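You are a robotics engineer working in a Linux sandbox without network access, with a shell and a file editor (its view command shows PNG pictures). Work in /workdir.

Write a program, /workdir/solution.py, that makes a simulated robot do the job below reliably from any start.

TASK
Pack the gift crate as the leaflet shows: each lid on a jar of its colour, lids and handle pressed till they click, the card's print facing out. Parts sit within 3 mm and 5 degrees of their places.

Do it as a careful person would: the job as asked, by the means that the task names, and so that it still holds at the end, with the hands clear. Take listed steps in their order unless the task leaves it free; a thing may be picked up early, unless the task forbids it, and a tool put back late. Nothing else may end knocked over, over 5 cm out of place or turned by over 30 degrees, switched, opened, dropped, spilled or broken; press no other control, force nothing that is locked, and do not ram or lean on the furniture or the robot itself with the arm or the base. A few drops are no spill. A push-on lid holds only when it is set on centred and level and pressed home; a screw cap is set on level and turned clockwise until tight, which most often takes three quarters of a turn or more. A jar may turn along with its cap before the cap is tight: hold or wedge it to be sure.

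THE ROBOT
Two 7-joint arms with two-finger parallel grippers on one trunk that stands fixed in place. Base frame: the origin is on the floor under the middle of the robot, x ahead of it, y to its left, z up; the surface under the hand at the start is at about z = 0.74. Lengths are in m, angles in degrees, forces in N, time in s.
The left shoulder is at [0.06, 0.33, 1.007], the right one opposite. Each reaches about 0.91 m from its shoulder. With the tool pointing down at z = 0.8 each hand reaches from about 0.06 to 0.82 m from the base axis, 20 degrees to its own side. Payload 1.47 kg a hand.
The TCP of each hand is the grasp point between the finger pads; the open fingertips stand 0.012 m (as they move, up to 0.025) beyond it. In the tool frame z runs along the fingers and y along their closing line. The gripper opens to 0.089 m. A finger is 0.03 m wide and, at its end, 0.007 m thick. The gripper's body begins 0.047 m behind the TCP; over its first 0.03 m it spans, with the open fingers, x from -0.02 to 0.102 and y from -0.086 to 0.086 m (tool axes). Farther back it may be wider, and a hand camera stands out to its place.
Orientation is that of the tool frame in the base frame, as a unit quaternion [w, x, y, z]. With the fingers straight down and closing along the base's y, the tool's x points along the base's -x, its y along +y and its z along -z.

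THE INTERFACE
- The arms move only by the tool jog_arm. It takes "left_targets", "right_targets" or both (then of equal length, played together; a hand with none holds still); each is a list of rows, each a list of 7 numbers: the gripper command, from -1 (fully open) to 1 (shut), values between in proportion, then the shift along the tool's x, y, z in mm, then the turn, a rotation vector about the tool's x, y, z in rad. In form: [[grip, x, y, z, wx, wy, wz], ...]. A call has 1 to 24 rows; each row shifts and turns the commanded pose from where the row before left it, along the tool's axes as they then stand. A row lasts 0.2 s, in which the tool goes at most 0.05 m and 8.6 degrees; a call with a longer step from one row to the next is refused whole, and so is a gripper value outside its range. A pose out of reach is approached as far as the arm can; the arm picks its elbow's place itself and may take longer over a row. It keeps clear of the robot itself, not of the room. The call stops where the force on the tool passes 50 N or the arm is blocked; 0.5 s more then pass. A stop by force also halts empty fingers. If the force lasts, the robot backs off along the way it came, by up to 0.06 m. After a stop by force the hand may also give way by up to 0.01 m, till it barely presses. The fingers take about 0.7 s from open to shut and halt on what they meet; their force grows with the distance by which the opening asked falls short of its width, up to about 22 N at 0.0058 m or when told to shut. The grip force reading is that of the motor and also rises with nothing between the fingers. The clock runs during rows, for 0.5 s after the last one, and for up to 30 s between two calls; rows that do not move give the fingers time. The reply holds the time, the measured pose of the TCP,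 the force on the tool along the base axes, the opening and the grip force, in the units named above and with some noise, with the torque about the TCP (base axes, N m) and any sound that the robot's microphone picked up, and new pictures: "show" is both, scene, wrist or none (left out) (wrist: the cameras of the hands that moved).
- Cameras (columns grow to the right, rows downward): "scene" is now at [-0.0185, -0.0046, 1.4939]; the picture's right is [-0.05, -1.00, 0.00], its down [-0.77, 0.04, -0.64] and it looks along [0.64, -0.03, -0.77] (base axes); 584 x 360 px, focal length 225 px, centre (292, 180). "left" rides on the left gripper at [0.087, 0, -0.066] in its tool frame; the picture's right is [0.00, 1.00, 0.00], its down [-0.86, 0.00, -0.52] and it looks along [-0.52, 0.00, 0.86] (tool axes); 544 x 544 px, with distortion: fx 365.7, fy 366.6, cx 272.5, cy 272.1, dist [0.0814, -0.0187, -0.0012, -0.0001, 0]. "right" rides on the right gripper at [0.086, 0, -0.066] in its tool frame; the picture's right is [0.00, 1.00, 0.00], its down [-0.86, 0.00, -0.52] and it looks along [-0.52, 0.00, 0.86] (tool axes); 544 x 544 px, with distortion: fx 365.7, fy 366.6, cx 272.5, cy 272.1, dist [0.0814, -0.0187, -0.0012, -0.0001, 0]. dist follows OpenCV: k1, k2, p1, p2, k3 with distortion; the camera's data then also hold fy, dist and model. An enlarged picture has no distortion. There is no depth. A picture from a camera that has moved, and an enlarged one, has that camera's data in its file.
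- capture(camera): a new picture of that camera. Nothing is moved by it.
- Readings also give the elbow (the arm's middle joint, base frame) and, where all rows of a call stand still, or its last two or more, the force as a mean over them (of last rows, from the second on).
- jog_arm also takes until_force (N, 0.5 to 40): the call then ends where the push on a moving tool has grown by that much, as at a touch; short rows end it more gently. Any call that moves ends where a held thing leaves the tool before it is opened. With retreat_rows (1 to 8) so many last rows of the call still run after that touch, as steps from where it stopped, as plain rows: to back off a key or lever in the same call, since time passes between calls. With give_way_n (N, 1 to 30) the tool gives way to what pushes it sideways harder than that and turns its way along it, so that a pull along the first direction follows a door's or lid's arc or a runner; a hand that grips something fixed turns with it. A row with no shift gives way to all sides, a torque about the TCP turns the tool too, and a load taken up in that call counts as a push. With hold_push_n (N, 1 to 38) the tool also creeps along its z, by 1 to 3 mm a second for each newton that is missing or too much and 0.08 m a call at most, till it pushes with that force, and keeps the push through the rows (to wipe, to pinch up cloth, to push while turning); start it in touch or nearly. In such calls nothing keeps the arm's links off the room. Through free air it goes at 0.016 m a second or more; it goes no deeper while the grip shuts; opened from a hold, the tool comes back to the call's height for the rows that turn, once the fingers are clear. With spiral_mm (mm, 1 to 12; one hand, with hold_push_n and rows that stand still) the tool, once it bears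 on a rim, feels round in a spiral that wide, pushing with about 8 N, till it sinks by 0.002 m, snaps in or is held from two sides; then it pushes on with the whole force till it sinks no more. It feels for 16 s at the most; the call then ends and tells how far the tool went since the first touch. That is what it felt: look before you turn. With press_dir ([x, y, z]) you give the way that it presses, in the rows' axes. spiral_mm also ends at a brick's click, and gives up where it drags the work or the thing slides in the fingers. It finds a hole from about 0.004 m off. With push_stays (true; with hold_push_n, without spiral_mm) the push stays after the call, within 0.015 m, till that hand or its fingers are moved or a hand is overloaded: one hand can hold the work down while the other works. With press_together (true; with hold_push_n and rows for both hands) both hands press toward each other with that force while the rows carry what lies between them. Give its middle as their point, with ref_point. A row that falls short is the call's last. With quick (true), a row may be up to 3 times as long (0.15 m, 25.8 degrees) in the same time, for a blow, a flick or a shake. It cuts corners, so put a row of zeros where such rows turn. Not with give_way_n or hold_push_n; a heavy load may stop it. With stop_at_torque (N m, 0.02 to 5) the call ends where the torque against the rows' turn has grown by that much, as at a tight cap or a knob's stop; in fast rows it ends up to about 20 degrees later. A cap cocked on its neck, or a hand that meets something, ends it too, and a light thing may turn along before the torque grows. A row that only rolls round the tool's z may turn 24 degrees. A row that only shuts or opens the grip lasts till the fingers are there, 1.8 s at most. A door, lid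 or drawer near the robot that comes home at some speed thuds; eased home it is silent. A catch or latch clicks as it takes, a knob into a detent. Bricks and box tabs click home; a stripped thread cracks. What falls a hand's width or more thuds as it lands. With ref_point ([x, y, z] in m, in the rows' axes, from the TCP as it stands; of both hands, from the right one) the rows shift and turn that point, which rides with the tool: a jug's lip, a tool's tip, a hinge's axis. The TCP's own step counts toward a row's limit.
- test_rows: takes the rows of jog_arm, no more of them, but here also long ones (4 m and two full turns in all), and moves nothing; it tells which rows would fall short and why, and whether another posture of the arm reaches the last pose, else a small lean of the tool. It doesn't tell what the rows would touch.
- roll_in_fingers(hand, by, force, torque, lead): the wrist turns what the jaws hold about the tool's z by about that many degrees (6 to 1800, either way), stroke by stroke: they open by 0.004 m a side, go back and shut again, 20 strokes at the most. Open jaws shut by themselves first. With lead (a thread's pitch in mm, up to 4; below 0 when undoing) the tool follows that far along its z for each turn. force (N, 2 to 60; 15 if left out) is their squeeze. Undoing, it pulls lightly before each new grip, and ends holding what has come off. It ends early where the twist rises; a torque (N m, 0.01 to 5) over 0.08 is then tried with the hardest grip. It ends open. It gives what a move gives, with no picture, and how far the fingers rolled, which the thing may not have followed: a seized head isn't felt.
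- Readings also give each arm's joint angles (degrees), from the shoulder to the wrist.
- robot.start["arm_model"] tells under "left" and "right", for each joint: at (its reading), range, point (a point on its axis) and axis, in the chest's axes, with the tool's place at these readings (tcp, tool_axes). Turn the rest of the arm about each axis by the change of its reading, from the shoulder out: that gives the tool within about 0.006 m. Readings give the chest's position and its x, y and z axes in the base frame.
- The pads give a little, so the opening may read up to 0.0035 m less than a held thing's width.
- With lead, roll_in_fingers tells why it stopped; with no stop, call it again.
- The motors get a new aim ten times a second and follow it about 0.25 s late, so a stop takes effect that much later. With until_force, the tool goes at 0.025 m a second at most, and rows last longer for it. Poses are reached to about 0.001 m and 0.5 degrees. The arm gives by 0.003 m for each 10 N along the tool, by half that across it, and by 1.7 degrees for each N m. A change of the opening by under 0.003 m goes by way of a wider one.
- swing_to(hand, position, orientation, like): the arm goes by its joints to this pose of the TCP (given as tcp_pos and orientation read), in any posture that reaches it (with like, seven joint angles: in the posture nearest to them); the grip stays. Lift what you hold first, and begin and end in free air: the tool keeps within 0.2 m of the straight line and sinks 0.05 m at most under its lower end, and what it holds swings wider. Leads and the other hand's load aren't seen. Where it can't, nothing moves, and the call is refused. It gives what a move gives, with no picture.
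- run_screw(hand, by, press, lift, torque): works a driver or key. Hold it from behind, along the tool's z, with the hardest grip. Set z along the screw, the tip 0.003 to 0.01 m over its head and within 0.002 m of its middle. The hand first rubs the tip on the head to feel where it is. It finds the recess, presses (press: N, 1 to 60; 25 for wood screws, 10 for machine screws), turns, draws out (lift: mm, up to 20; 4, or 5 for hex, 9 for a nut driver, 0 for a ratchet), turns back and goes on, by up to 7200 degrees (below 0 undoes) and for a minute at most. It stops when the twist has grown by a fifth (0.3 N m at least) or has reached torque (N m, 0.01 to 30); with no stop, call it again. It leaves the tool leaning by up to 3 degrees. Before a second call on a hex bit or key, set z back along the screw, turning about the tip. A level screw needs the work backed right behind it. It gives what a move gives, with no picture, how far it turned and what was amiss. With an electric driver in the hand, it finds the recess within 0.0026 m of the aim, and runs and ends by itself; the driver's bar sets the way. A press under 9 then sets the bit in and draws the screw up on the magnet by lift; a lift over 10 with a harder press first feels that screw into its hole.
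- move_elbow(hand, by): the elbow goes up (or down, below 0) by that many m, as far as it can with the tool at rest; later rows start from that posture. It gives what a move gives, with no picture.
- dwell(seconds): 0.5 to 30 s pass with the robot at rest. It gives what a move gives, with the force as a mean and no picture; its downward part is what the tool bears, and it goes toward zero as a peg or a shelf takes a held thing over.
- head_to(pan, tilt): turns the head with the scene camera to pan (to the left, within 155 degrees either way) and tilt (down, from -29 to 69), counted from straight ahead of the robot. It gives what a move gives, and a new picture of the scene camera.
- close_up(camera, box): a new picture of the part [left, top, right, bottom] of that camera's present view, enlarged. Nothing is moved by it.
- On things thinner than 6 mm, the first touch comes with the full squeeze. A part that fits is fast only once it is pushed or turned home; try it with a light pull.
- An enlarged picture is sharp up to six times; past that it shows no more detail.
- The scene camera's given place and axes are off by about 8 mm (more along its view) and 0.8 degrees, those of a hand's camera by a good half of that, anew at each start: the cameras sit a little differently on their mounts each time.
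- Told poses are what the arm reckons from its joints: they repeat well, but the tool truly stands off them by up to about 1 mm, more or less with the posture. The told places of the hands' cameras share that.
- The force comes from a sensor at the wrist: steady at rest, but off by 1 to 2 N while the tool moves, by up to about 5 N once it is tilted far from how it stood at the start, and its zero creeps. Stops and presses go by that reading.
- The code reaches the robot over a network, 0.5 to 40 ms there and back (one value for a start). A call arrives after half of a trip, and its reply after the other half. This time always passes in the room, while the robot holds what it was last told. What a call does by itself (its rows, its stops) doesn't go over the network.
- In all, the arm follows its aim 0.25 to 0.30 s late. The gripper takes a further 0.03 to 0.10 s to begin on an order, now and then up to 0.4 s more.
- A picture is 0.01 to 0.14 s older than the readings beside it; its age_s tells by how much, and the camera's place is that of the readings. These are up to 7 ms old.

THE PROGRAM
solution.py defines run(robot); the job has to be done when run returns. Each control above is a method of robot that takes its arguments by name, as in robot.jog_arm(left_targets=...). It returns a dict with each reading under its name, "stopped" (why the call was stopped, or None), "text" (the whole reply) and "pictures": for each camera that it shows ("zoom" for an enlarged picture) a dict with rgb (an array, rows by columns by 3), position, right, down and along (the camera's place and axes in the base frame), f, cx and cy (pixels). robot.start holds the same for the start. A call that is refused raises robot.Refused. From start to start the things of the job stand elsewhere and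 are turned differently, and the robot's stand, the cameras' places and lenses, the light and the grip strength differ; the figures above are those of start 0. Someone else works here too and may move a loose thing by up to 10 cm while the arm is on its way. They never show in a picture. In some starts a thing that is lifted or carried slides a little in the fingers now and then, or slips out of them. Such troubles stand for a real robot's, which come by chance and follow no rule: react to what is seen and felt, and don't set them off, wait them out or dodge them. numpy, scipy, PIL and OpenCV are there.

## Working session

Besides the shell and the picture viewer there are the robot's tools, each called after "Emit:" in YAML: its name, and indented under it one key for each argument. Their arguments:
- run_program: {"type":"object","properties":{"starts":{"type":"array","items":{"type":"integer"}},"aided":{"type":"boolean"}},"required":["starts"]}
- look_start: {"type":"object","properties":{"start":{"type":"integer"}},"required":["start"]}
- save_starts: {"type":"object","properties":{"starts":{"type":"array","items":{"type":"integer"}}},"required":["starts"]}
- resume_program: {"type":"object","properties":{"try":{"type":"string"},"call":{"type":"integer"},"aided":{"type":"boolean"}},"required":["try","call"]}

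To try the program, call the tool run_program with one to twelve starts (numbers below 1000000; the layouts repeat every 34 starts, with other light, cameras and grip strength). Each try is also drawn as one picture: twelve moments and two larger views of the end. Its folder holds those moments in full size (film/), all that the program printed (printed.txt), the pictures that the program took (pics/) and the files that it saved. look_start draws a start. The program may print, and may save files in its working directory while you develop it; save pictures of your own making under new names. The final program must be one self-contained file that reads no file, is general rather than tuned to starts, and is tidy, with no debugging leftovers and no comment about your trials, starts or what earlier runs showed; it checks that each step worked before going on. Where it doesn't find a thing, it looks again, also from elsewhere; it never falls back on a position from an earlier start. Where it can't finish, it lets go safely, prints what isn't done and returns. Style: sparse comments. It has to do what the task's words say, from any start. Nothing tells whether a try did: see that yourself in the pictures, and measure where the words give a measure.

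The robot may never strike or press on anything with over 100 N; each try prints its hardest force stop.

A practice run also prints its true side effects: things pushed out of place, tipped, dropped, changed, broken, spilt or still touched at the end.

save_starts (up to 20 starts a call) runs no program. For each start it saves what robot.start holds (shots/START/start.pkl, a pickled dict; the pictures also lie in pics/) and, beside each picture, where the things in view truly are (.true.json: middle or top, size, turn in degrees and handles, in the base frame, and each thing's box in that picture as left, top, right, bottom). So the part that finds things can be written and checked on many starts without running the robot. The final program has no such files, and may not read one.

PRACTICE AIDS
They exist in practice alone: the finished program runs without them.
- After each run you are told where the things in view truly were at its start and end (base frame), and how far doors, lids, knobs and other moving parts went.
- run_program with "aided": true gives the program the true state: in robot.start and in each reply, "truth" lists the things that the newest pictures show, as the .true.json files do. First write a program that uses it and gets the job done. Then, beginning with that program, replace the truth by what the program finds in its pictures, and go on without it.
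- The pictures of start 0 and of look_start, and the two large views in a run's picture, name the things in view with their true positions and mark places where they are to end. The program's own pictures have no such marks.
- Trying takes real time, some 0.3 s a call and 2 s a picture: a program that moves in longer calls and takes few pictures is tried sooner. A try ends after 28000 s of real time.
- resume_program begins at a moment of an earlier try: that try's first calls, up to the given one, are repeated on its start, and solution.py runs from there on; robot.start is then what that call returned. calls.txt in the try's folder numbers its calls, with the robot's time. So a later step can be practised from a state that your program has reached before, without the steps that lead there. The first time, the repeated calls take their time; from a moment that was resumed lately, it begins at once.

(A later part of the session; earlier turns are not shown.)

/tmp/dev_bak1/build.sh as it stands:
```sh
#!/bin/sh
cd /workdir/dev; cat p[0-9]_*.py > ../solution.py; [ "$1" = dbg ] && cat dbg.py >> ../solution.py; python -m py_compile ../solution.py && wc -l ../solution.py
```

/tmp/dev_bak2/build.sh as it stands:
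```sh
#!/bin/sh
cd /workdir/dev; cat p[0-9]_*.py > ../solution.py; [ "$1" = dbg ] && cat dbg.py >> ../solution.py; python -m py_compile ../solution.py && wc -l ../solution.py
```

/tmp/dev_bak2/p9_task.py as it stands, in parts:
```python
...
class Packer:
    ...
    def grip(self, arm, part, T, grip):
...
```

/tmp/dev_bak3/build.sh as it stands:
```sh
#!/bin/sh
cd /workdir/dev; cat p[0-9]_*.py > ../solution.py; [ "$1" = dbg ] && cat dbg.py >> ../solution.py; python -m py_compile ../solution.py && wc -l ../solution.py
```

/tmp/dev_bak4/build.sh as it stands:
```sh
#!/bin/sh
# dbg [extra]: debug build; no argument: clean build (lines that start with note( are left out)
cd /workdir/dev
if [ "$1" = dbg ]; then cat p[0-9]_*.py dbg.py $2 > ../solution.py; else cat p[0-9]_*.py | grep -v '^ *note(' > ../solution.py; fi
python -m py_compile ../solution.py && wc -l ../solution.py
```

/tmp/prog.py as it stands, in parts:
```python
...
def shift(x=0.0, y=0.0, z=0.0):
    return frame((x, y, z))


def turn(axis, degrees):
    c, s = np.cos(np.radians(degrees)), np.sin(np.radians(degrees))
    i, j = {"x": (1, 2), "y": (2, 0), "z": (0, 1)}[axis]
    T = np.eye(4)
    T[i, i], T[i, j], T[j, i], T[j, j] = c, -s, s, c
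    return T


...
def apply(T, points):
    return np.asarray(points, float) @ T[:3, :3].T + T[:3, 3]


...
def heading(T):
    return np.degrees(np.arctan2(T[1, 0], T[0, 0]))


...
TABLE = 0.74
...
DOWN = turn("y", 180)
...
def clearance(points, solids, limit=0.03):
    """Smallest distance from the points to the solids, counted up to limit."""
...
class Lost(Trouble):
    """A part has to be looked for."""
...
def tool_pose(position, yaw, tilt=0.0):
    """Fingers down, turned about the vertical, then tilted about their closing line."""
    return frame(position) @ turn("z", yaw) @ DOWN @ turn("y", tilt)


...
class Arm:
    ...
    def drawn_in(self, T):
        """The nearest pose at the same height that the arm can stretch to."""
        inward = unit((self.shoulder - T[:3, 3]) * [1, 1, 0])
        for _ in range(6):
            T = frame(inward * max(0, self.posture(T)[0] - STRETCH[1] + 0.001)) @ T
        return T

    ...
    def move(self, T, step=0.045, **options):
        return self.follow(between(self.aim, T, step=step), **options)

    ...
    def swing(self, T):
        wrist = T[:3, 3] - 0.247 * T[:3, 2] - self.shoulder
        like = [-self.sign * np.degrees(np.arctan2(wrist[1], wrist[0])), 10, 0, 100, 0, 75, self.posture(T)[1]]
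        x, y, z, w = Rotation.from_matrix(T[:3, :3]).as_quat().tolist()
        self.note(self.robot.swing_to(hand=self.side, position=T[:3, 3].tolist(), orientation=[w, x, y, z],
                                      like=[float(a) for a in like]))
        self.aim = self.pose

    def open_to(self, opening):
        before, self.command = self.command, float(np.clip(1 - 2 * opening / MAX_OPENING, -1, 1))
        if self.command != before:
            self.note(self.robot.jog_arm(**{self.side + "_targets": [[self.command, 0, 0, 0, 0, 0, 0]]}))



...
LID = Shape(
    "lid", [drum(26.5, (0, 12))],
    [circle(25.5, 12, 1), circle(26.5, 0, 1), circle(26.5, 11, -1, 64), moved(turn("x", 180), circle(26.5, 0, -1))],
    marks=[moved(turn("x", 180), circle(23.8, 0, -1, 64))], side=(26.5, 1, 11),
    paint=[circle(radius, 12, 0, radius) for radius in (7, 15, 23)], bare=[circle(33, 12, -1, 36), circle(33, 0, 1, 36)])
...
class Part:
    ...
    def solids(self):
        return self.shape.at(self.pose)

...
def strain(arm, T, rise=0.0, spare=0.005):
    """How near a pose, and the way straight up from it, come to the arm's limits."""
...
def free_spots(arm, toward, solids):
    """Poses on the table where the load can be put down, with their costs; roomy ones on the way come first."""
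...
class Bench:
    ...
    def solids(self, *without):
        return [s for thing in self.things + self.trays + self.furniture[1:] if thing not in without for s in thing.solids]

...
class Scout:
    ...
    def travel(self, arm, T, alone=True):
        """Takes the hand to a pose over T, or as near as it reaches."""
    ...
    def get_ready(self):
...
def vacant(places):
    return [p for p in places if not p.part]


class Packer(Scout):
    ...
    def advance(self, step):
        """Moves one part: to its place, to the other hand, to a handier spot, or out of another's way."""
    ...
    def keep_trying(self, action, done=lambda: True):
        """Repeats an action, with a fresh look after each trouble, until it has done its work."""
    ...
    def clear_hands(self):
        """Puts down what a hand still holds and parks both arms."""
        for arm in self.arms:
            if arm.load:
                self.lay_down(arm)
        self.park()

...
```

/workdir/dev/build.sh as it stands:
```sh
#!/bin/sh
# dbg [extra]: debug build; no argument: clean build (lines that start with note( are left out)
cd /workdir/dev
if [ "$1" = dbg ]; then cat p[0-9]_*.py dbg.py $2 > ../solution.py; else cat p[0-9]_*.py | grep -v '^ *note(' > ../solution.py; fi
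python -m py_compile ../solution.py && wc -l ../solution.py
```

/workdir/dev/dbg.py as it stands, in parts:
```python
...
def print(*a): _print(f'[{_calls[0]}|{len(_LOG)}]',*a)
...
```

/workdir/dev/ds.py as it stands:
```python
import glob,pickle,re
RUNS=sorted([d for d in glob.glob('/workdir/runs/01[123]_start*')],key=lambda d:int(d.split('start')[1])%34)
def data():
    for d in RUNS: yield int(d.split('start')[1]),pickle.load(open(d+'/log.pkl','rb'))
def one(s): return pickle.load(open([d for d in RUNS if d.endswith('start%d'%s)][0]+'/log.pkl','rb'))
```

```bash
cd /workdir/dev; cat p5_fit.py p6_find.py p6_hunt.py
```

```text
# ---------------------------------------------------------------- fitting shapes to pictures

def search(shape, T, views, others=(), x=0.0, y=0.0, z=0.0, spins=(0.0,), axis="z"):
    """The pose near T whose outline lies best on edges, and how well (0 to 1)."""
    step = 1.5 * min(view.pixel_size(T[:3, 3]) for view in views)
    shifts = np.stack(np.meshgrid(span(x, step), span(y, step), span(z, 1.5 * step)), -1).reshape(-1, 3)
    moves = (shifts @ T[:3, :3].T).astype(np.float32)[:, None]
    outlines = [shape.outline(T, view, others) for view in views]
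    best = 0.0, T
    for spin in spins:
        turned, total, count = T @ turn(axis, spin), 0.0, 0
        for view, (points, tangents, _) in zip(views, outlines):
            every = 1 + len(points) // 80
            points, tangents = apply(turned, points[::every]), tangents[::every] @ turned[:3, :3].T
            if len(points):
                nx, ny = view.normals(points, tangents).T
                way = np.rint(np.arctan2(ny, nx) * 8 / np.pi).astype(int) % 8
                u, v = view.pixels(points.astype(np.float32) + moves)
                total, count = total + view.edges[v, u, way].sum(1), count + len(points)
        if count and total.max() / count > best[0]:
            best = total.max() / count, T @ frame(shifts[total.argmax()]) @ turn(axis, spin)
    return best[1], best[0]


@dataclass
class Matches:
    """Outline points of a shape and the edges found for them in one view."""
    view: View
    points: np.ndarray
    pixels: np.ndarray
    normals: np.ndarray
    sought: int

    def errors(self, T):
        return ((self.view.project(apply(T, self.points)) - self.pixels) * self.normals).sum(1)


def match(shape, T, view, others, reach):
    points, tangents, white = shape.outline(T, view, others)
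    if not len(points):
        return Matches(view, points, np.zeros((0, 2)), np.zeros((0, 2)), 0)
    found, pixels, normals = view.nearest_edges(apply(T, points), tangents @ T[:3, :3].T, white, reach)
    return Matches(view, points[found], pixels[found], normals[found], len(points))


def solve(errors, p, scale=0.6):
    """Least squares that gives little weight to stray edges; the unknowns are counted in their freedoms."""
    for _ in range(6):
        e, unknowns = errors(p), np.eye(len(p))
        J = np.array([errors(p + 1e-4 * d) - e for d in unknowns]) / 1e-4
        weighed = J / (1 + (e / scale) ** 2)
        p = p - np.linalg.solve(weighed @ J.T + unknowns, weighed @ e + p)
    return p


def fit(shape, T, views, others=(), free=STANDING, reaches=(3, 2, 1.5)):
    """The pose refined on the edges, the share of the outline that they bear out, and its number of points."""
    start, p = T, np.zeros(6)
    free = free * [1, 1, 1, 1, 1, not shape.side]
    for reach in reaches:
        matches = [match(shape, T, view, others, reach) for view in views]
        p = solve(lambda p: np.concatenate([m.errors(start @ twist(free * p)) for m in matches]), p, reach / 3)
        T = start @ twist(free * p)
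    sought = sum(m.sought for m in matches)
    return T, sum((np.abs(m.errors(T)) < 1).sum() for m in matches) / max(sought, 1), sought


def sighting(shape, T, view, others=()):
    """The edges of a shape near T in a view whose camera is not yet calibrated."""
    T = fit(shape, T, [view], others, freedom(4, 1))[0]
    m = match(shape, T, view, others, 1.5)
    good = np.abs(m.errors(T)) < 1
    return Matches(view, m.points[good], m.pixels[good], m.normals[good], m.sought)


def adjust(camera, pads, rims=(), crate=np.eye(4), free=STANDING):
    """Sets the camera's error from sightings of the fingertips and of the crate; returns the crate's pose."""
    def errors(p):
        camera.error = camera.play * p[:6]
        return np.concatenate([m.errors(np.eye(4)) for m in pads] + [0.4 * m.errors(crate @ twist(free * p[6:])) for m in rims])

    p = solve(errors, solve(errors, np.r_[camera.error / camera.play, np.zeros(6)], 100), 1)
    errors(p)
    return crate @ twist(free * p[6:])


def calibrate(camera, views, crate, others=()):
    """Finds how a hand's camera sits, from its open fingertips and the crate's rim; returns the crate's pose."""
    bare = [view.unhidden(inverse(view.tool)) for view in views]
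    T, _ = search(PADS, np.eye(4), bare[:3], (), 0.014, 0.011, 0.018)
    pads = [sighting(PADS, T, view) for view in bare]
    adjust(camera, pads)
    rims = [sighting(CRATE, search(CRATE, crate, [view], others, 0.03, 0.03, 0, span(4, 1))[0], view, others) for view in views]
    rims = [m for m in rims if len(m.points) > max(60, 0.5 * m.sought)]
    if len(rims) < 2:
        raise Trouble("the crate does not show in the hand's camera")
    return adjust(camera, pads, rims, crate)


# ---------------------------------------------------------------- finding things

CELL = 0.004
IN_FINGERS = freedom((4, 0.3, 4), (0.3, 6, 0.1))
LIKELY = {JAR: 0.35, LID: 0.55}
PLAN = np.stack(np.meshgrid(np.arange(0.2, 1.0, CELL), np.arange(-0.76, 0.7, CELL), [TABLE], indexing="ij"), -1)[:, :, 0]


def patches(view, pixels, height, half, spins=(0,), count=3, least=0.15):
    """Poses on the table where a rectangle at that height is best filled with the marked pixels."""
    points = (PLAN + [0, 0, height]).astype(np.float32)
    mask = (view.read(pixels, points) & view.shows(points)).astype(np.float32)
    offsets = np.stack(np.meshgrid(*[span(np.hypot(*half) + 0.02, CELL)] * 2, indexing="ij"), -1)
    scores = []
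    for spin in spins:
        out = (np.abs(offsets @ turn("z", spin)[:2, :2]) - half).max(-1)
        kernel = (out < 0) - 0.5 * ((out > 0.008) & (out < 0.016))
        scores.append(cv2.filter2D(mask, -1, kernel / (out < 0).sum(), borderType=cv2.BORDER_CONSTANT))
    best, which, poses = np.max(scores, 0), np.argmax(scores, 0), []
    while len(poses) < count and best.max() > least:
        at = np.unravel_index(best.argmax(), best.shape)
        poses.append(frame(PLAN[at]) @ turn("z", spins[which[at]]))
        best[np.linalg.norm(PLAN - PLAN[at], axis=2) < 1.5 * min(half)] = 0
    return poses


def locate(shape, T, views, others, reach, spin=0, free=STANDING):
    """Searches round T and refines; returns the pose and the share of its outline that was found."""
    step = np.degrees(1.5 * min(view.pixel_size(T[:3, 3]) for view in views) / max(s.half.max() for s in shape.solids))
    T = search(shape, T, views, others, reach, reach, 0, span(spin, step))[0]
    T, share, count = fit(shape, T, views, others, free)
    return T, share * min(1, count / 24)


def track(shape, T, views, others, reach=0.004):
    """Like locate, for a thing that has most likely stayed where it was."""
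    kept, share, count = fit(shape, T, views, others)
    found = locate(shape, T, views, others, reach, 0 if shape.side else 1)
    return max((kept, share * min(1, count / 24)), found, key=lambda f: f[1] + 0.03 * (f[0] is kept))


def find_in_fingers(shape, grip, tool, view):
    """The tool's pose in the axes of a held part, which may have slid or turned between the pads; None if in doubt."""
    pads = shift(z=0.012)
    held, start = Turned(shape, inverse(grip @ pads)), tool @ pads
    if len(held.outline(start, view)[0]) < (50 if shape is JAR else 24):
        return None
    guesses = [start] + [search(held, start @ turn("y", tilt), [view], (), *reach)[0]
                         for tilt in (0, 3, -3, 6, -6, 10, -10, 16, -16, 24, -24) for reach in ((0.005, 0, 0.008), (0.018, 0, 0.036))]
    T, share, _ = max((fit(held, T, [view], (), IN_FINGERS) for T in guesses),
                      key=lambda f: f[2] * (f[1] - 0.55) - np.dot(apart(f[0], start), (300, 1)))
    far = np.greater(apart(T, start), (0.005, 3)).any()
    note("load", shape.name, share, (inverse(start) @ T)[:3, 3] * 1000, apart(T, start)[1])
    return grip @ pads @ inverse(T) @ tool if share > (0.78 if far and shape is JAR else 0.6) else None


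def find_fingers(tool, opening, view):
    """Where the other hand's fingertips are, as this camera sees them."""
    y, tip = opening * 500 + 7, fingertip(opening) * 1000
    lines = [polyline((-15, k * y, tip - 14), (-15, k * y, tip), (15, k * y, tip), (15, k * y, tip - 14), spacing=1.5,
                      facing=(0, k, 0)) for k in BOTH]
    shape = Shape("fingertips", [], lines)
    T, share, _ = fit(shape, search(shape, tool, [view], (), 0.005, 0, 0.005)[0], [view], (), freedom((3, 0.1, 3), 0.1))
    return T if share > 0.6 else tool


def paint_score(shape, colour, T, view, others, reach=0.0):
    """The place near T where a jar or lid suits the colours best, how well, and how much of it is in sight."""
    shifts = np.stack(np.meshgrid(span(reach, 0.002), span(reach, 0.002), [0]), -1).reshape(-1, 1, 3)

    def share(lines, name, default):
        lines, total = shape.visible(lines, T, view, others)
        found = view.coloured(name, apply(T, lines[:, :3]) + shifts).mean(1) if len(lines) > 3 else default
        return found + np.zeros(len(shifts)), len(lines) / max(total, 12)

    score, in_sight = share(shape.paint, colour, 0)
    score -= 0.7 * share(shape.bare, colour, 0)[0]
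    if shape is JAR:
        score *= np.minimum(1, 0.5 + share(STICKS, "sticks", 0.3)[0])
    near = score >= score.max() - 0.02
    return frame(shifts[near].mean(0)[0]) @ T, score.max(), in_sight


def judge(shape, colour, T, view, others, ground):
    """The jar or lid that may stand near T; its quality is 0 where the view cannot tell."""
    for reach in (0.02, 0.006):
        T, score, _ = paint_score(shape, colour, ground(T), view, others, reach)
        if score < 0.25:
            return Part(shape, T, colour, 0)
    T, share = locate(shape, ground(T), [view], others, 0.006)
    _, score, in_sight = paint_score(shape, colour, T, view, others)
    sunk = clearance(apply(T, circle(20, 18 if shape is JAR else 11, 0, 12)[:, :3]), others) < 0
    quality = 0 if sunk or in_sight < 0.25 else score * share * min(1, 0.6 + in_sight)
    return Part(shape, frame(T[:3, 3]), colour, quality, view.pixel_size(T[:3, 3]) / max(in_sight, 0.1))


def gap(a, b):
    return np.linalg.norm((a.middle - b.middle)[:2])


def spot(view, others, ground):
    """The jars and lids that a view shows whole, the surest first."""
    guesses = []
    for colour in COLOURS:
        for T in patches(view, view.masks[colour], 0.012, (0.02, 0.02), count=14, least=0.1):
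            toward = unit((view.eye - T[:3, 3]) * [1, 1, 0])
            slope = np.linalg.norm((view.eye - T[:3, 3])[:2]) / (view.eye[2] - TABLE)
            guesses += [(LID, colour, T), (JAR, colour, frame(toward * (0.017 * slope - 0.02)) @ T)]
    found = []
    for part, guess in sorted(((judge(*g, view, others, ground), g) for g in guesses), key=lambda j: -j[0].quality):
        if part.quality > 0 and all(gap(part, p) > 0.045 for p in found):
            nearby = [s for p in found for s in p.solids if gap(part, p) < 0.2]
            part = judge(*guess, view, others + nearby, ground) if nearby else part
            if part.quality > LIKELY[part.shape]:
                found.append(part)
    room = np.vstack([circle(22, z, 0, 12) for z in (10, 75)])[:, :3]
    return [p for p in found if view.shows(apply(p.pose, room)).mean() > 0.85]


def holder_contrast(crate, views):
    """How the card holder's spot stands out from the same line beside it; middling where it is hidden."""
    def colour(view, y, z, *ends):
        points = apply(crate, np.vstack([polyline((a, y, z), (b, y, z), spacing=2) for a, b in ends])[:, :3])
        seen = view.read(view.rgb, points[view.shows(points, CRATE.at(crate)[2:], 0)])
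        return np.log(np.median(seen, axis=0) + 4) if len(seen) > 7 else np.full(3, np.nan)

    contrasts = [np.linalg.norm(colour(view, *line, (54, 70), (-70, -54)) - colour(view, *line, (-40, 40)))
                 for view in views for line in ((-71, 25), (-75, 25), (-77, 20))]
    return np.nanmean([0.35] + contrasts)


def brownness(shape, T, view):
    """How much of the top edge of a wooden part shows its colour."""
    top = shape.solids[0]
    points = apply(T @ top.pose, np.linspace([-0.9, 0, 1], [0.9, 0, 1], 40) * top.half)
    points = points[view.shows(points)]
    return (view.coloured("brown", points) | view.coloured("wood", points)).mean() if len(points) > 4 else 0


def printed(T, view, others=()):
    """Whether the card's face toward the view bears lettering."""
    x, z = np.meshgrid(span(0.03, 0.001), span(0.019, 0.001))
    points = apply(T, np.stack([x, 0 * x, z + 0.028], -1))
    strokes = cv2.morphologyEx(np.log(view.read(view.smooth, points)[..., 1]), cv2.MORPH_BLACKHAT, np.ones((9, 3)))
    return np.mean(strokes[view.shows(points, others)] > 0.06) > 0.12


def right_way_round(shape, T, views, others):
    """How well the slots, the hollow or the print bear out a pose; above 0 if they do."""
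    merit = 0
    for view in views:
        if shape is CARD:
            side = unit(apply(inverse(T), view.eye))[1]
            if abs(side) > 0.3 and view.shows(apply(T, shape.skin), others).mean() > 0.5:
                merit += 10 * side * (-1 if printed(T, view, others) else 1)
        elif shape.marks:
            marks = match(Shape("marks", shape.solids, shape.marks), T, view, others, 1)
            merit += (np.abs(marks.errors(T)) < 1).sum() - 0.4 * marks.sought
    return merit


# ---------------------------------------------------------------- finding a part that has fallen

def coats(shape, colour):
    """The solids of a part, each with the colours that it may show."""
    if shape is JAR:
        return [(drum(26, (12, 47)), [colour]), (drum(17, (52, 80)), ["sticks"])]
    return [(s, {LID: [colour], CARD: ["brown", "lettered"]}.get(shape, ["brown"])) for s in shape.solids]


def stray_colour(view, colours, things):
    """For each pixel: 1 where it has a colour that no known thing accounts for, down to -1 where it surely has not."""
    mask = np.any([view.masks[colour] for colour in colours], axis=0)
    size = int(0.085 * (view.focal[0] * -view.pose[2, 2] / (view.eye[2] - TABLE)))
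    stray = mask & (cv2.morphologyEx(mask.astype(np.uint8), cv2.MORPH_OPEN, np.ones((size, size))) == 0)
    weights = np.where(stray, 1, -0.8).astype(np.float32)
    for thing in things:
        covered = view.covered(thing.solids)
        alike = thing.shape is LEAFLET or mask[covered].sum() > 0.25 * covered.sum()
        weights[covered & (alike | ~stray)] = -0.1
    weights[view.covered(view.body)] = weights[[0, -1]] = weights[:, [0, -1]] = 0
    return weights


class Hunt:
    """The search for a part in views from several sides, first by its colour, then by its edges."""

    def __init__(self, part, views, things):
        self.part, self.shape, self.views = part, part.shape, views
        self.others = [s for thing in things for s in thing.solids]
        self.rng = np.random.default_rng(0)
        solids = coats(part.shape, part.colour)
        self.hub = solids[0][0].pose
        self.stride = np.r_[1, 1, 1, 1.2 / np.abs(self.shape.skin - self.hub[:3, 3]).max(0)[[2, 0, 0]].clip(0.025)]
        self.layers = []
        for solid, colours in solids:
            points, areas = solid.at(inverse(self.hub)).facets(0.011)
            wall = (areas[:, 2] == 0) | (part.shape is not JAR)
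            self.layers.append((points[wall], areas[wall], [stray_colour(view, colours, things) for view in views]))

    def covering(self, R, hubs):
        """How much stray colour (square metres) the part covers in each of many poses."""
        total = 0
        for points, areas, maps in self.layers:
            placed = (points @ R.transpose(0, 2, 1) + hubs[:, None]).astype(np.float32)
            total -= 0.3 * np.maximum(0, TABLE - placed[..., 2].min(1))
            for view, weights in zip(self.views, maps):
                toward = np.einsum("nij,ni->nj", R, unit(view.eye - hubs))
                total += (np.maximum(toward @ areas.T, 0) * view.read(weights, placed)).sum(1)
        return total

    def guesses(self, count=500):
        """Poses round the part's last one that cover much stray colour; they get fewer and better."""
        rng = self.rng
        spots = [*self.part.middle[:2], TABLE] + rng.uniform((-0.2, -0.2, 0), (0.2, 0.2, 0.135), (300000, 3))
        votes = sum(view.read(weights, spots) for view, weights in zip(self.views, self.layers[0][2]))
        hubs = spots[np.argsort(-votes - rng.random(len(spots)))[:count]]
        resting = np.c_[rng.choice((0, 0, 90, -90, 180), count), np.zeros(count), rng.uniform(0, 360, count)]
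        R = Rotation.from_euler("xyz", resting + rng.choice((1, 30), (count, 1)) * rng.normal(size=(count, 3)), True).as_matrix()
        best = self.covering(R, hubs)
        for sizes in np.geomspace(0.02, 0.003, 600).reshape(4, -1):
            for size in sizes:
                steps = size * self.stride * rng.standard_t(2, (count, 6)) * rng.random((count, 1)) * (rng.random((count, 6)) < 0.4)
                tried = R @ Rotation.from_rotvec(steps[:, 3:]).as_matrix(), hubs + np.einsum("nij,nj->ni", R, steps[:, :3])
                score = self.covering(*tried)
                better = score > best
                R[better], hubs[better], best[better] = tried[0][better], tried[1][better], score[better]
            fittest = np.tile(np.argsort(-best)[:count // 2], 2)
            R, hubs, best = R[fittest], hubs[fittest], best[fittest]
            yield from (frame(hubs[i], R[i]) for i in range(0, count // 2, 5))

    def refined(self, hub):
        """Merit, the hub's pose and the share of the outline found, after a fit to the edges."""
        T, share, count = fit(self.shape, hub @ inverse(self.hub), self.views, self.others, freedom(5, 5), (4, 2.5, 1.5))
        hub, free = T @ self.hub, clearance(apply(T, [*self.shape.skin, self.hub[:3, 3]]), self.others) > -0.006
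        area = self.covering(hub[None, :3, :3], hub[None, :3, 3])[0]
        return free * max(area, 0) * count * max(share - 0.3, 0) ** 2, hub, share * min(1, count / 80)

    def result(self):
        """The part's pose and the share of its outline that bears it out."""
        shape, fits = self.shape, [self.refined(hub) for hub in self.guesses()]
        for size in np.geomspace(0.005, 0.001, 80):
            fits.sort(key=lambda f: -f[0])
            fits.append(self.refined(fits[self.rng.integers(5)][1] @ twist(size * self.stride * self.rng.normal(size=6))))
        merit, hub, share = max(fits, key=lambda f: f[0])
        T = max((hub @ inverse(self.hub) @ flip for flip in shape.flips[:1 if shape in (JAR, HANDLE) else 4]),
                key=lambda T: right_way_round(shape, T, self.views, self.others) + T[2, 2] - apart(T, self.part.pose)[1] / 90)
        return T, share * (merit > 0)
```

```bash
cd /workdir/dev; ./build.sh dbg; time python mock.py 0 2>&1 | tail -15
```

```text
2197 ../solution.py
  show: clearance 0.074 [  0.48 128.61] [ 0.44 30.4 ]
  show: clearance 0.074 [  0.48 128.61] [ 0.41 33.01]
  show: clearance 0.074 [  0.48 128.61] [ 0.45 29.53]
  show: clearance 0.074 [  0.48 128.61] [ 0.47 31.18]
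  show: clearance 0.074 [  0.48 128.61] [ 0.42 33.46]
0 calls 444 29
real	0m29.439s
user	0m29.545s
sys	0m0.063s
```

```bash
cd /workdir/dev; cat > drop3.py <<'EOF'


# ---- dev only: short job (long divider, one jar, its lid, card) with forced drops
DROPS={'long divider':1,'short divider':0,'jar':0,'lid':1,'handle':0,'card':1}
_fetch=Packer.fetch;_rng=[]
def _fetch2(self,part,goal,pick):
    if not _rng: _rng.append(np.random.default_rng(int(abs(self.robot.start['left_tcp_pos'][0])*1e5)+SEED))
    rng=_rng[0]
    arm=_fetch(self,part,goal,pick);shape=part.shape
    if DROPS[shape.name]:
        DROPS[shape.name]-=1;rng.random()
        if shape is LID:
            spot=min(itertools.islice(free_spots(arm,self.bench.crate.pose,self.bench.solids()),3),key=lambda s:s[0])[1]
            T=tool_pose(spot[:3,3]+[0,0,.2],heading(arm.aim@DOWN));self.travel(arm,T)
            best=min((tool_pose(spot[:3,3]+[0,0,.17],y,t) for y in range(0,360,15) for t in (-115,115)),key=lambda T:strain(arm,T)+10*(clearance(apply(T,arm.points),self.bench.solids())<.02)+10*(apply(T,arm.points)[:,2].min()<TABLE+.03))
            arm.swing(shift(z=.1)@best);arm.move(best)
        else:
            T=shift(*rng.uniform(-.02,.02,2))@arm.aim@turn('x',rng.uniform(-8,8))
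            arm.move(arm.drawn_in(T))
        at=arm.load_pose;arm.load=None;arm.open_to(arm.grip.approach);self.robot.dwell(seconds=2);arm.open_to(0);part.pose=at
        if shape is LID: arm.move(shift(z=.1)@arm.aim);arm.swing(arm.rest)
        print('DROP',part,at[:3,3].round(3));raise Lost(part,'was dropped')
    return arm
Packer.fetch=_fetch2
_ls=leaflet_steps
def leaflet_steps():
    s=_ls();return [s[0],s[2][2:3],s[3][2:3],s[5]]
def _work(self):
    self.get_ready()
    for step in self.steps:
        try: self.keep_trying(lambda: self.advance(step), lambda: not vacant(step))
        except Trouble as t: print('FAILED',step[0],t);self.clear_hands()
Packer.work=_work
SEED=0
EOF
./build.sh dbg drop3.py
```

```text
2231 ../solution.py
```

Emit:
run_program:
  starts: [70,74,75,71]
  aided: true

```text
start 70: the program ran to its end; ended at 885 s after 451 calls; force stops 0; side effects: none; picture: runs/023_start70/film.png
truly, at the start (base frame, m): gift crate middle [0.628, -0.095, 0.764], turned -87.0 degrees; long divider middle [0.791, 0.177, 0.766], turned -91.0 degrees; short divider middle [0.717, 0.178, 0.766], turned -1.0 degrees; short divider middle [0.754, 0.178, 0.766], turned -1.0 degrees; chilli jar middle [0.37, 0.226, 0.782], turned -131.0 degrees; chilli jar middle [0.448, 0.051, 0.782], turned -132.0 degrees; celery jar middle [0.576, 0.261, 0.786], turned -91.0 degrees; celery jar middle [0.764, -0.022, 0.782], turned 123.0 degrees; cheese jar middle [0.579, 0.173, 0.786], turned 105.0 degrees; cheese jar middle [0.842, 0.233, 0.782], turned 7.0 degrees; gift card middle [0.782, -0.354, 0.774], turned -90.0 degrees; red lid middle [0.615, -0.568, 0.746], turned 97.0 degrees; red lid middle [0.736, -0.379, 0.75], turned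 164.0 degrees; green lid middle [0.432, -0.103, 0.746], turned 17.0 degrees; green lid middle [0.491, -0.463, 0.746], turned 79.0 degrees; yellow lid middle [0.462, -0.225, 0.746], turned 104.0 degrees
truly, at the end (base frame, m): gift crate middle [0.628, -0.095, 0.764], turned -87.0 degrees; long divider middle [0.632, -0.094, 0.767], turned -87.0 degrees; short divider middle [0.722, 0.183, 0.766], turned 0.0 degrees; short divider middle [0.76, 0.183, 0.766], turned 0.0 degrees; chilli jar middle [0.37, 0.226, 0.782], turned -131.0 degrees; chilli jar middle [0.448, 0.051, 0.782], turned -132.0 degrees; celery jar middle [0.6, -0.096, 0.789], turned -34.0 degrees; celery jar middle [0.764, -0.022, 0.782], turned 123.0 degrees; cheese jar middle [0.585, 0.175, 0.786], turned 106.0 degrees; cheese jar middle [0.844, 0.233, 0.782], turned 7.0 degrees; gift card middle [0.56, -0.098, 0.78], turned -87.0 degrees; red lid middle [0.615, -0.568, 0.746], turned 97.0 degrees; red lid middle [0.737, -0.379, 0.75], turned 164.0 degrees; green lid middle [0.6, -0.096, 0.829], turned 12.0 degrees; green lid middle [0.491, -0.463, 0.746], turned 79.0 degrees; yellow lid middle [0.462, -0.225, 0.746], turned 104.0 degrees
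[66|11] DROP long divider [0.758 0.178 0.86 ]
[66|11] Trying again: the long divider was dropped.
[81|14] hunt long divider 0.87 [796.1 182.  762.2] 92.3
[88|14]   missing [] [('long divider', [0.796, 0.182, 0.762], 90)]
[88|14] drag long divider [795.  182.  791.5] [-10.4  38.6   0. ] 15.0
[94|14] Trying again: the long divider had to be dragged.
[109|17] hunt long divider 0.84 [789.1 204.8 761.1] 64.7
[116|17]   missing [] [('long divider', [0.789, 0.205, 0.762], 64)]
[116|17] drag long divider [788.2 205.4 790.4] [-10.4  38.6   0. ] 15.0
[122|17] Trying again: the long divider had to be dragged.
[137|20] hunt long divider 0.87 [790.1 209.3 761.8] 64.3
[147|21]   missing [] [('long divider', [0.79, 0.209, 0.762], 64)]
[147|21] drag long divider [789.  209.3 791. ] [-12.5  21.7   0. ] 15.0
[153|21] Trying again: the long divider had to be dragged.
[168|24] hunt long divider 0.85 [789.5 212.3 761.3] 64.7
[175|24]   missing [] [('long divider', [0.79, 0.213, 0.761], 64)]
[175|24] drag long divider [788.4 212.3 790.6] [-12.5  21.7   0. ] 15.0
[181|24] Trying again: the long divider had to be dragged.
[196|27] hunt long divider 0.91 [790.1 216.8 761.5] 76.6
[203|27]   missing [] [('long divider', [0.79, 0.217, 0.762], 75)]
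[218|29] hand_over long divider
[331|37] Trying again: it found no way there; nothing moved.
[367|39]     jog_arm t=741.9 None thud
[369|39] DROP card [ 0.795 -0.37   0.862]
[369|39] Trying again: the card was dropped.
[384|42] hunt card 0.9 [ 787.3 -361.4  772.3] 17.2
[395|43]   missing [] [('gift card', [0.788, -0.362, 0.771], 18)]
[449|47] The crate is packed.
[450|47] FINAL 16 worst 542.1 11 out
[450|47] calls 450 cpu 186

start 74: the program ran to its end; ended at 546 s after 310 calls; force stops 0; side effects: none; picture: runs/023_start74/film.png
truly, at the start (base frame, m): gift crate middle [0.59, -0.06, 0.764], turned -90.0 degrees; long divider middle [0.728, 0.22, 0.766], turned -90.0 degrees; short divider middle [0.654, 0.22, 0.766], turned 0.0 degrees; short divider middle [0.691, 0.22, 0.766], turned 0.0 degrees; chilli jar middle [0.806, 0.276, 0.782], turned -110.0 degrees; chilli jar middle [0.402, 0.158, 0.782], turned -117.0 degrees; celery jar middle [0.391, 0.281, 0.782], turned 73.0 degrees; celery jar middle [0.727, -0.006, 0.782], turned 156.0 degrees; cheese jar middle [0.594, 0.3, 0.786], turned 30.0 degrees; cheese jar middle [0.415, 0.041, 0.782], turned -78.0 degrees; gift card middle [0.732, -0.304, 0.774], turned -90.0 degrees; red lid middle [0.393, -0.31, 0.746], turned -178.0 degrees; red lid middle [0.678, -0.326, 0.75], turned -59.0 degrees; green lid middle [0.811, -0.314, 0.746], turned 173.0 degrees; green lid middle [0.56, -0.343, 0.75], turned 35.0 degrees; yellow lid middle [0.42, -0.208, 0.746], turned -172.0 degrees
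truly, at the end (base frame, m): gift crate middle [0.59, -0.061, 0.764], turned -90.0 degrees; long divider middle [0.677, 0.226, 0.76], turned -90.0 degrees; short divider middle [0.625, 0.221, 0.766], turned 0.0 degrees; short divider middle [0.661, 0.221, 0.766], turned 0.0 degrees; chilli jar middle [0.806, 0.276, 0.782], turned -110.0 degrees; chilli jar middle [0.402, 0.158, 0.782], turned -117.0 degrees; celery jar middle [0.562, -0.06, 0.789], turned 132.0 degrees; celery jar middle [0.727, -0.006, 0.782], turned 156.0 degrees; cheese jar middle [0.566, 0.3, 0.786], turned 30.0 degrees; cheese jar middle [0.415, 0.041, 0.782], turned -78.0 degrees; gift card middle [0.523, -0.061, 0.78], turned -90.0 degrees; red lid middle [0.393, -0.31, 0.746], turned -178.0 degrees; red lid middle [0.678, -0.326, 0.75], turned -59.0 degrees; green lid middle [0.811, -0.314, 0.746], turned 173.0 degrees; green lid middle [0.562, -0.06, 0.829], turned 66.0 degrees; yellow lid middle [0.42, -0.208, 0.746], turned -172.0 degrees
[63|11]     jog_arm t=103.0 None thud
[65|11] DROP long divider [0.71  0.227 0.859]
[65|11] Trying again: the long divider was dropped.
[80|14] hunt long divider 0.95 [715.  225.5 764.8] 0.28
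[87|14] drag long divider [715.  225.5 809. ] [-40.   0.   0.] 0.0
[93|14] Trying again: the long divider had to be dragged.
[108|17] hunt long divider 0.77 [676.9 226.4 759.5] 47.3
[115|17]   missing [] [('long divider', [0.677, 0.226, 0.76], 41)]
[115|17] Trying again: no long divider is in sight and in reach.
[120|17]   missing [] [('long divider', [0.677, 0.226, 0.76], 41)]
[120|17] Trying again: no long divider is in sight and in reach.
[125|17]   missing [] [('long divider', [0.677, 0.226, 0.76], 41)]
[125|17] Trying again: no long divider is in sight and in reach.
[130|17]   missing [] [('long divider', [0.677, 0.226, 0.76], 41)]
[130|17] Trying again: no long divider is in sight and in reach.
[135|17]   missing [] [('long divider', [0.677, 0.226, 0.76], 41)]
[135|17] Trying again: no long divider is in sight and in reach.
[135|17] FAILED long divider too many tries
[198|22] Trying again: it found no way there; nothing moved.
[201|22]   missing [] [('long divider', [0.677, 0.226, 0.76], 41)]
[231|24] DROP card [ 0.716 -0.317  0.861]
[231|24] Trying again: the card was dropped.
[246|27] hunt card 0.93 [ 715.5 -299.1  773.4] 0.78
[253|27]   missing [] [('long divider', [0.677, 0.226, 0.76], 41)]
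[308|31] Not packed: long divider.
[309|31] FINAL 16 worst 425.0 12 out
[309|31] calls 309 cpu 141

start 75: the program ran to its end; ended at 1055 s after 537 calls; force stops 0; side effects: none; picture: runs/023_start75/film.png
truly, at the start (base frame, m): gift crate middle [0.624, -0.057, 0.764], turned -142.0 degrees; long divider middle [0.728, 0.22, 0.766], turned -90.0 degrees; short divider middle [0.654, 0.22, 0.766], turned 0.0 degrees; short divider middle [0.691, 0.22, 0.766], turned 0.0 degrees; chilli jar middle [0.606, 0.13, 0.786], turned -69.0 degrees; chilli jar middle [0.4, 0.163, 0.782], turned 115.0 degrees; celery jar middle [0.512, 0.3, 0.786], turned -90.0 degrees; celery jar middle [0.393, 0.063, 0.782], turned 41.0 degrees; cheese jar middle [0.297, 0.23, 0.782], turned -141.0 degrees; cheese jar middle [0.405, -0.076, 0.782], turned 131.0 degrees; gift card middle [0.732, -0.304, 0.774], turned -90.0 degrees; red lid middle [0.335, -0.337, 0.746], turned -97.0 degrees; red lid middle [0.857, -0.335, 0.746], turned 45.0 degrees; green lid middle [0.524, -0.26, 0.75], turned -165.0 degrees; green lid middle [0.627, -0.526, 0.746], turned -32.0 degrees; yellow lid middle [0.378, -0.23, 0.746], turned 167.0 degrees
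truly, at the end (base frame, m): gift crate middle [0.623, -0.057, 0.764], turned -142.0 degrees; long divider middle [0.738, 0.291, 0.751], turned -85.0 degrees; short divider middle [0.635, 0.241, 0.766], turned 5.0 degrees; short divider middle [0.672, 0.244, 0.766], turned 5.0 degrees; chilli jar middle [0.596, 0.147, 0.786], turned -64.0 degrees; chilli jar middle [0.4, 0.163, 0.782], turned 115.0 degrees; celery jar middle [0.607, -0.036, 0.789], turned -92.0 degrees; celery jar middle [0.393, 0.063, 0.782], turned 41.0 degrees; cheese jar middle [0.297, 0.23, 0.782], turned -141.0 degrees; cheese jar middle [0.405, -0.076, 0.782], turned 131.0 degrees; gift card middle [0.583, -0.003, 0.78], turned -142.0 degrees; red lid middle [0.335, -0.337, 0.746], turned -97.0 degrees; red lid middle [0.857, -0.335, 0.746], turned 45.0 degrees; green lid middle [0.524, -0.26, 0.75], turned -165.0 degrees; green lid middle [0.607, -0.036, 0.829], turned 37.0 degrees; yellow lid middle [0.378, -0.23, 0.746], turned 167.0 degrees
rm t=115.4 None thud
[74|12] DROP long divider [0.735 0.225 0.861]
[74|12] Trying again: the long divider was dropped.
[89|15] hunt long divider 0.73 [764.9 227.3 749.3] 108.2
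[99|16]   missing [] [('long divider', [0.766, 0.227, 0.75], 113)]
[99|16] drag long divider [763.8 227.3 778.6] [-38.6  10.4   0. ] 15.0
[109|16] Trying again: the long divider had to be dragged.
[124|19] hunt long divider 0.77 [758.9 230.9 750.8] 116.5
[134|20]   missing [] [('long divider', [0.759, 0.23, 0.75], 115)]
[134|20] drag long divider [755.4 230.9 781.3] [-38.6  10.4   0. ] 30.0
[144|20] Trying again: the long divider had to be dragged.
[159|23] hunt long divider 0.74 [747.3 235.7 750.7] 115.6
[169|24]   missing [] [('long divider', [0.747, 0.235, 0.75], 115)]
[169|24] drag long divider [746.2 235.7 780. ] [-34.6  20.    0. ] 15.0
[179|24] Trying again: the long divider had to be dragged.
[194|27] hunt long divider 0.78 [745.6 242.4 750.9] 116.3
[204|28]   missing [] [('long divider', [0.746, 0.242, 0.75], 115)]
[204|28] drag long divider [744.5 242.4 780.2] [-28.3  28.3   0. ] 15.0
[214|28] Trying again: the long divider had to be dragged.
[229|31] hunt long divider 0.74 [744.6 254.5 751. ] 116.4
[239|32]   missing [] [('long divider', [0.744, 0.254, 0.75], 116)]
[239|32] drag long divider [743.5 254.5 780.3] [-28.3  28.3   0. ] 15.0
[249|32] Trying again: the long divider had to be dragged.
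[264|35] hunt long divider 0.74 [742.6 270.7 750.7] 116.8
[274|36]   missing [] [('long divider', [0.742, 0.27, 0.751], 116)]
[274|36] drag long divider [741.5 270.7 780. ] [-28.3  28.3   0. ] 15.0
[284|36] Trying again: the long divider had to be dragged.
[284|36] FAILED long divider too many tries
[291|37] moved green jar [485.9 308. ]
[327|40] confirm green lid 0.27 [ 6.8 -8.7]
[327|40] Trying again: the green lid is not where it was.
[341|43] hunt green lid 0.9 [ 627.5 -525.6  746.3] 2.2
[400|55] hunt long divider 0.72 [738.3 291.5 750.5] 116.9
[400|55]   missing [] [('long divider', [0.738, 0.291, 0.751], 116)]
[422|57] Trying again: it found no way there; nothing moved.
[425|57]   missing [] [('long divider', [0.738, 0.291, 0.751], 116)]
[460|59]     jog_arm t=925.8 None thud
[462|59] DROP card [ 0.731 -0.286  0.862]
[462|59] Trying again: the card was dropped.
[477|62] hunt card 0.95 [ 733.  -296.4  774.7] 0.14
[487|63]   missing [] [('long divider', [0.738, 0.291, 0.751], 116)]
[535|67] Not packed: long divider.
[536|67] FINAL 16 worst 470.8 12 out
[536|67] calls 536 cpu 248

start 71: the program ran to its end; ended at 969 s after 450 calls; force stops 0; side effects: none; picture: runs/023_start71/film.png
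truly, at the start (base frame, m): gift crate middle [0.585, -0.047, 0.764], turned -85.0 degrees; long divider middle [0.731, 0.233, 0.766], turned -89.0 degrees; short divider middle [0.657, 0.232, 0.766], turned 1.0 degrees; short divider middle [0.694, 0.232, 0.766], turned 1.0 degrees; chilli jar middle [0.373, 0.11, 0.782], turned -18.0 degrees; chilli jar middle [0.516, 0.15, 0.786], turned -9.0 degrees; celery jar middle [0.514, 0.31, 0.786], turned -89.0 degrees; celery jar middle [0.598, 0.151, 0.786], turned 111.0 degrees; cheese jar middle [0.597, 0.27, 0.786], turned 88.0 degrees; cheese jar middle [0.515, 0.23, 0.786], turned -49.0 degrees; gift card middle [0.732, -0.304, 0.774], turned -90.0 degrees; red lid middle [0.42, -0.171, 0.746], turned 82.0 degrees; red lid middle [0.728, -0.123, 0.746], turned 75.0 degrees; green lid middle [0.425, 0.028, 0.746], turned -169.0 degrees; green lid middle [0.618, -0.245, 0.75], turned 2.0 degrees; yellow lid middle [0.382, -0.263, 0.746], turned -143.0 degrees
truly, at the end (base frame, m): gift crate middle [0.586, -0.047, 0.764], turned -85.0 degrees; long divider middle [0.59, -0.047, 0.767], turned -85.0 degrees; short divider middle [0.657, 0.232, 0.766], turned 1.0 degrees; short divider middle [0.694, 0.232, 0.766], turned 1.0 degrees; chilli jar middle [0.373, 0.11, 0.782], turned -18.0 degrees; chilli jar middle [0.516, 0.15, 0.786], turned -9.0 degrees; celery jar middle [0.559, -0.05, 0.789], turned -39.0 degrees; celery jar middle [0.598, 0.151, 0.786], turned 111.0 degrees; cheese jar middle [0.597, 0.27, 0.786], turned 88.0 degrees; cheese jar middle [0.515, 0.23, 0.786], turned -49.0 degrees; gift card middle [0.707, -0.274, 0.755], turned -91.0 degrees; red lid middle [0.42, -0.171, 0.746], turned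 82.0 degrees; red lid middle [0.728, -0.123, 0.746], turned 75.0 degrees; green lid middle [0.559, -0.05, 0.829], turned 99.0 degrees; green lid middle [0.62, -0.245, 0.75], turned 2.0 degrees; yellow lid middle [0.382, -0.263, 0.746], turned -143.0 degrees
[68|11]     jog_arm t=108.7 None thud
[70|11] DROP long divider [0.743 0.214 0.86 ]
[70|11] Trying again: the long divider was dropped.
[85|14] hunt long divider 0.92 [743.9 213.1 765.3] 0.41
[186|23] Trying again: it found no way there; nothing moved.
[222|25]     jog_arm t=369.3 None thud
[224|25] DROP card [ 0.721 -0.294  0.86 ]
[224|25] Trying again: the card was dropped.
[239|28] hunt card 0.81 [ 709.5 -272.3  754.4] 66.4
[246|28]   missing [] [('gift card', [0.71, -0.272, 0.756], 69)]
[246|28] drag card [ 708.9 -273.3  783.2] [-34.6  20.    0. ] 15.0
[253|28] Trying again: the card had to be dragged.
[268|31] hunt card 0.57 [ 732.9 -249.9  777.4] 19.8
[278|34] hunt card 0.77 [ 709.3 -271.9  757.2] 118.7
[285|34]   missing [] [('gift card', [0.71, -0.272, 0.755], 69)]
[285|34] drag card [ 709.3 -271.9  782.9] [-34.6  20.    0. ] 0.0
[291|34] Trying again: the card had to be dragged.
[306|37] hunt card 0.59 [ 729.2 -272.9  750.2] 72.4
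[316|40] hunt card 0.77 [ 712.2 -272.9  756.5] 119.9
[323|40]   missing [] [('gift card', [0.712, -0.273, 0.756], 68)]
[323|40] drag card [ 711.7 -273.9  785.3] [-38.6  10.4   0. ] 15.0
[330|40] Trying again: the card had to be dragged.
[345|43] hunt card 0.59 [ 728.8 -271.3  757.1] 74.8
[355|46] hunt card 0.66 [ 724.3 -272.2  765.2] 136.9
[365|49] hunt card 0.82 [ 711.1 -273.1  757.6] 119.4
[372|49]   missing [] [('gift card', [0.712, -0.273, 0.756], 68)]
[372|49] drag card [ 711.1 -273.1  783.4] [-38.6  10.4   0. ] 0.0
[378|49] Trying again: the card had to be dragged.
[393|52] hunt card 0.85 [ 716.  -274.7  756.9] 114.0
[400|52]   missing [] [('gift card', [0.715, -0.274, 0.756], 67)]
[400|52] drag card [ 716.  -274.7  782.7] [-40.   0.   0.] 0.0
[407|52] Trying again: the card had to be dragged.
[422|55] hunt card 0.58 [ 734.3 -272.2  750.9] 83.7
[432|58] hunt card 0.71 [ 726.5 -274.1  763. ] 136.3
[439|58]   missing [] [('gift card', [0.714, -0.274, 0.756], 67)]
[439|58] drag card [ 726.5 -273.   792.3] [-40.   0.   0.] 15.0
[445|58] Trying again: the card had to be dragged.
[445|58] FAILED card too many tries
[448|58] Not packed: card.
[449|58] FINAL 16 worst 378.9 12 out
[449|58] calls 449 cpu 259
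```

```bash
cd /workdir/dev; cat lib.py; ls ../runs/023_start71 ../runs/023_start71/pics | head -40
```

```text
# dev: load the program's parts into one namespace
import glob,sys,os,time,pickle
_src=''.join(open(f).read() for f in sorted(glob.glob('/workdir/dev/p[0-9]_*.py')))
open('/tmp/prog.py','w').write(_src)
def note(*a): pass
exec(compile(_src,'/tmp/prog.py','exec'))
from ds import *
from mont import mont
np.set_printoptions(suppress=True,linewidth=200,precision=4)
def tool_of(e):
    st=e['state'];w,x,y,z=st[e['h']+'_orientation'];return frame(st[e['h']+'_tcp_pos'],Rotation.from_quat([x,y,z,w]).as_matrix())
def views_of(L):
    cams={'scene':Camera('scene'),'right':Camera('right',inverse(tool_of(L[5]))@told_pose(L[5]['pic'])),'left':Camera('left',inverse(tool_of(L[11]))@told_pose(L[11]['pic']))};V=[]
    for e in L:
        body=[] if e['h']=='scene' else [s.at(tool_of(e)) for s in finger_solids(e['state'][e['h']+'_width'])]
        V.append(View(cams[e['h']],e['pic'],body,None if e['h']=='scene' else tool_of(e)))
    return cams,V
def truth_of(L):
    out=[];
    for e in L[:1]:
        for t in e['truth']:
            c=t['centre'];T=frame((c[0],c[1],t['foot_top_z'][0]))@turn('z',t['yaw'])
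            if t['name']=='gift crate':T=T@shift(0,.0036,0)
            out.append((t['name'],T))
    return out
def ortho(v,T,xr,yr,res):
    x,y=np.meshgrid(np.arange(*xr,res),np.arange(yr[1],yr[0],-res))
    uv=v.project(apply(T,np.stack([x,y,0*x],-1))).astype(np.float32)
    return cv2.remap(v.rgb,uv[...,0],uv[...,1],cv2.INTER_CUBIC).clip(0,255).astype(np.uint8)
def draw(v,pts,col=(255,0,255),im=None,k=1):
    if im is None: im=cv2.resize(v.rgb.astype(np.uint8),None,fx=k,fy=k,interpolation=cv2.INTER_CUBIC)
    if len(pts):
        for u in (v.project(pts)+.5)*k-.5: cv2.circle(im,tuple(int(round(a*16)) for a in u),10,col,-1,cv2.LINE_AA,4)
    return im
def calibrated(s,L=None):
    L=L or one(s);cams,V=views_of(L);c=pickle.load(open('/workdir/dev/cal.pkl','rb'))[s]
    for n in cams: cams[n].error=c.get(n,np.zeros(6))
    return L,cams,V,c['crate']
def grid_on(im,xr,yr,res,step=.01):
    im=im.astype(np.uint8).copy();g=im.copy()
    for u in np.arange(np.ceil(xr[0]/step-1e-6),xr[1]/step)*step:
        x=int(round((u-xr[0])/res));cv2.line(g,(x,0),(x,im.shape[0]),(0,255,255),1)
        for a in(im,g):cv2.putText(a,f'{u*1000:.0f}',(x+2,im.shape[0]-4),0,.35,(0,0,255))
    for v in np.arange(np.ceil(yr[0]/step-1e-6),yr[1]/step)*step:
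        y=int(round((yr[1]-v)/res));cv2.line(g,(0,y),(im.shape[1],y),(0,255,255),1)
        for a in(im,g):cv2.putText(a,f'{v*1000:.0f}',(2,y-2),0,.35,(0,0,255))
    return cv2.addWeighted(im,.75,g,.25,0)

def true_parts(L):
    P=[]
    for n,T in truth_of(L):
        sh={'gift crate':CRATE,'long divider':LONG,'short divider':SHORT,'gift card':CARD}.get(n) or (JAR if 'jar' in n else LID)
        if sh is SHORT:T=T@turn('z',-90)
        P.append(Part(sh,T,{'chilli':'red','celery':'green','cheese':'yellow'}.get(n.split()[0],n.split()[0]) if sh in(JAR,LID) else ''))
    card=[p for p in P if p.shape is CARD][0];t2=card.pose@inverse(CLIPS[1][1][1]);t1=P[1].pose@inverse(CLIPS[0][0][1])
    return P+[Part(HANDLE,t2@CLIPS[1][0][1]),Part(TRAY,t1),Part(TRAY,t2),Part(LEAFLET,shift(round(t2[0,3]/.05-.2)*.05+.01+.177,round((t2[1,3]+.04)/.05)*.05-.04+.28,TABLE))]
def ground_of(P):
    def ground(T):
        T=T.copy();T[2,3]=TABLE+TRAY_FLOOR*any((np.abs(apply(inverse(p.pose),T[:3,3])[:2])<(.14,.125)).all() for p in P if p.shape is TRAY);return T
    return ground
SH={s.name:s for s in(CRATE,TRAY,LEAFLET,WALL,LONG,SHORT,CARD,HANDLE,JAR,LID)}
def runlog(name): return pickle.load(open(f'/workdir/runs/{name}/log.pkl','rb'))
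def view_of(e):
    c=Camera(e['side'],e['mount']);c.error=e['error'];c.white=e['white']
    return View(c,e['pic'],[s.at(e['tool']) for s in finger_solids(e['opening'])],e['tool'])
def bench_of(e):
    B=Bench([]);B.crate=Part(CRATE,e['crate'])
    for n,c,T,pl in e['parts']:
        p=Part(SH[n],T,c,place=pl);(B.trays if n=='tray' else B.furniture if n in('leaflet','wall') else B.parts).append(p)
    return B
def overlay(e,k=1,load=True):
    v=view_of(e);B=bench_of(e);im=None;own=SH[e['load'][0]].at(e['tool']@e['grasp']) if e['load'] else []
    for p in [B.crate]+B.parts:
        im=draw(v,apply(p.pose,p.shape.outline(p.pose,v,B.screens(p)+own)[0]),(255,0,255),im,k)
    if e['load'] and load:
        T=e['tool']@e['grasp'];im=draw(v,apply(T,SH[e['load'][0]].outline(T,v)[0]),(0,255,255),im,k)
    return im
def show(items,cols=3,k=1):
    ims=[];lab=[];cache={}
    for n,i in items:
        L=cache.setdefault(n,None) or runlog(n);cache[n]=L;ims.append(overlay(L[i],k));lab.append(f"{n} {i} {L[i]['tag']}")
    mont(ims,cols,labels=lab)
def true_pose(e,p):
    t=min((t for t in e['truth'] if p.shape.name.split()[-1] in t['name'].split()),key=lambda t:np.linalg.norm(np.array(t['centre'][:2])-p.pose[:2,3]))
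    return shift(*t['centre'][:2],p.pose[2,3])
def crop(v,T,half=90,k=3,lines=None,z=.045):
    c=v.project(apply(T,[[0,0,z]]))[0].round().astype(int).clip(0,v.size-1);im=draw(v,apply(T,lines) if lines is not None else [],k=k)
    im=np.pad(im,((half*k,)*2,(half*k,)*2,(0,0)));return im[c[1]*k:(c[1]+2*half)*k,c[0]*k:(c[0]+2*half)*k]
class FR:
    start={'arm_model':{'left':{'point':[[.06,.33,0]]},'right':{'point':[[.06,-.33,0]]}}}
def fake_arms():
    rd={'chest position':[0,0,1.007],'left_orientation':[0,0,1,0],'right_orientation':[0,0,1,0],'left_tcp_pos':[.4,.2,1],'right_tcp_pos':[.4,-.2,1],'left_width':.088,'right_width':.088}
    return [Arm(FR,s,rd) for s in('left','right')]
../runs/023_start71:
calls.txt
film
film.png
log.pkl
notes.txt
pics
printed.txt
solution.py
trace.pkl

../runs/023_start71/pics:
000_left.json
000_left.png
000_right.json
000_right.png
000_scene.json
000_scene.png
004_scene.json
004_scene.png
005_zoom.json
005_zoom.png
009_right.json
009_right.png
012_right.json
012_right.png
016_right.json
016_right.png
020_right.json
020_right.png
028_left.json
028_left.png
031_left.json
031_left.png
035_left.json
035_left.png
039_left.json
039_left.png
043_left.json
043_left.png
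```

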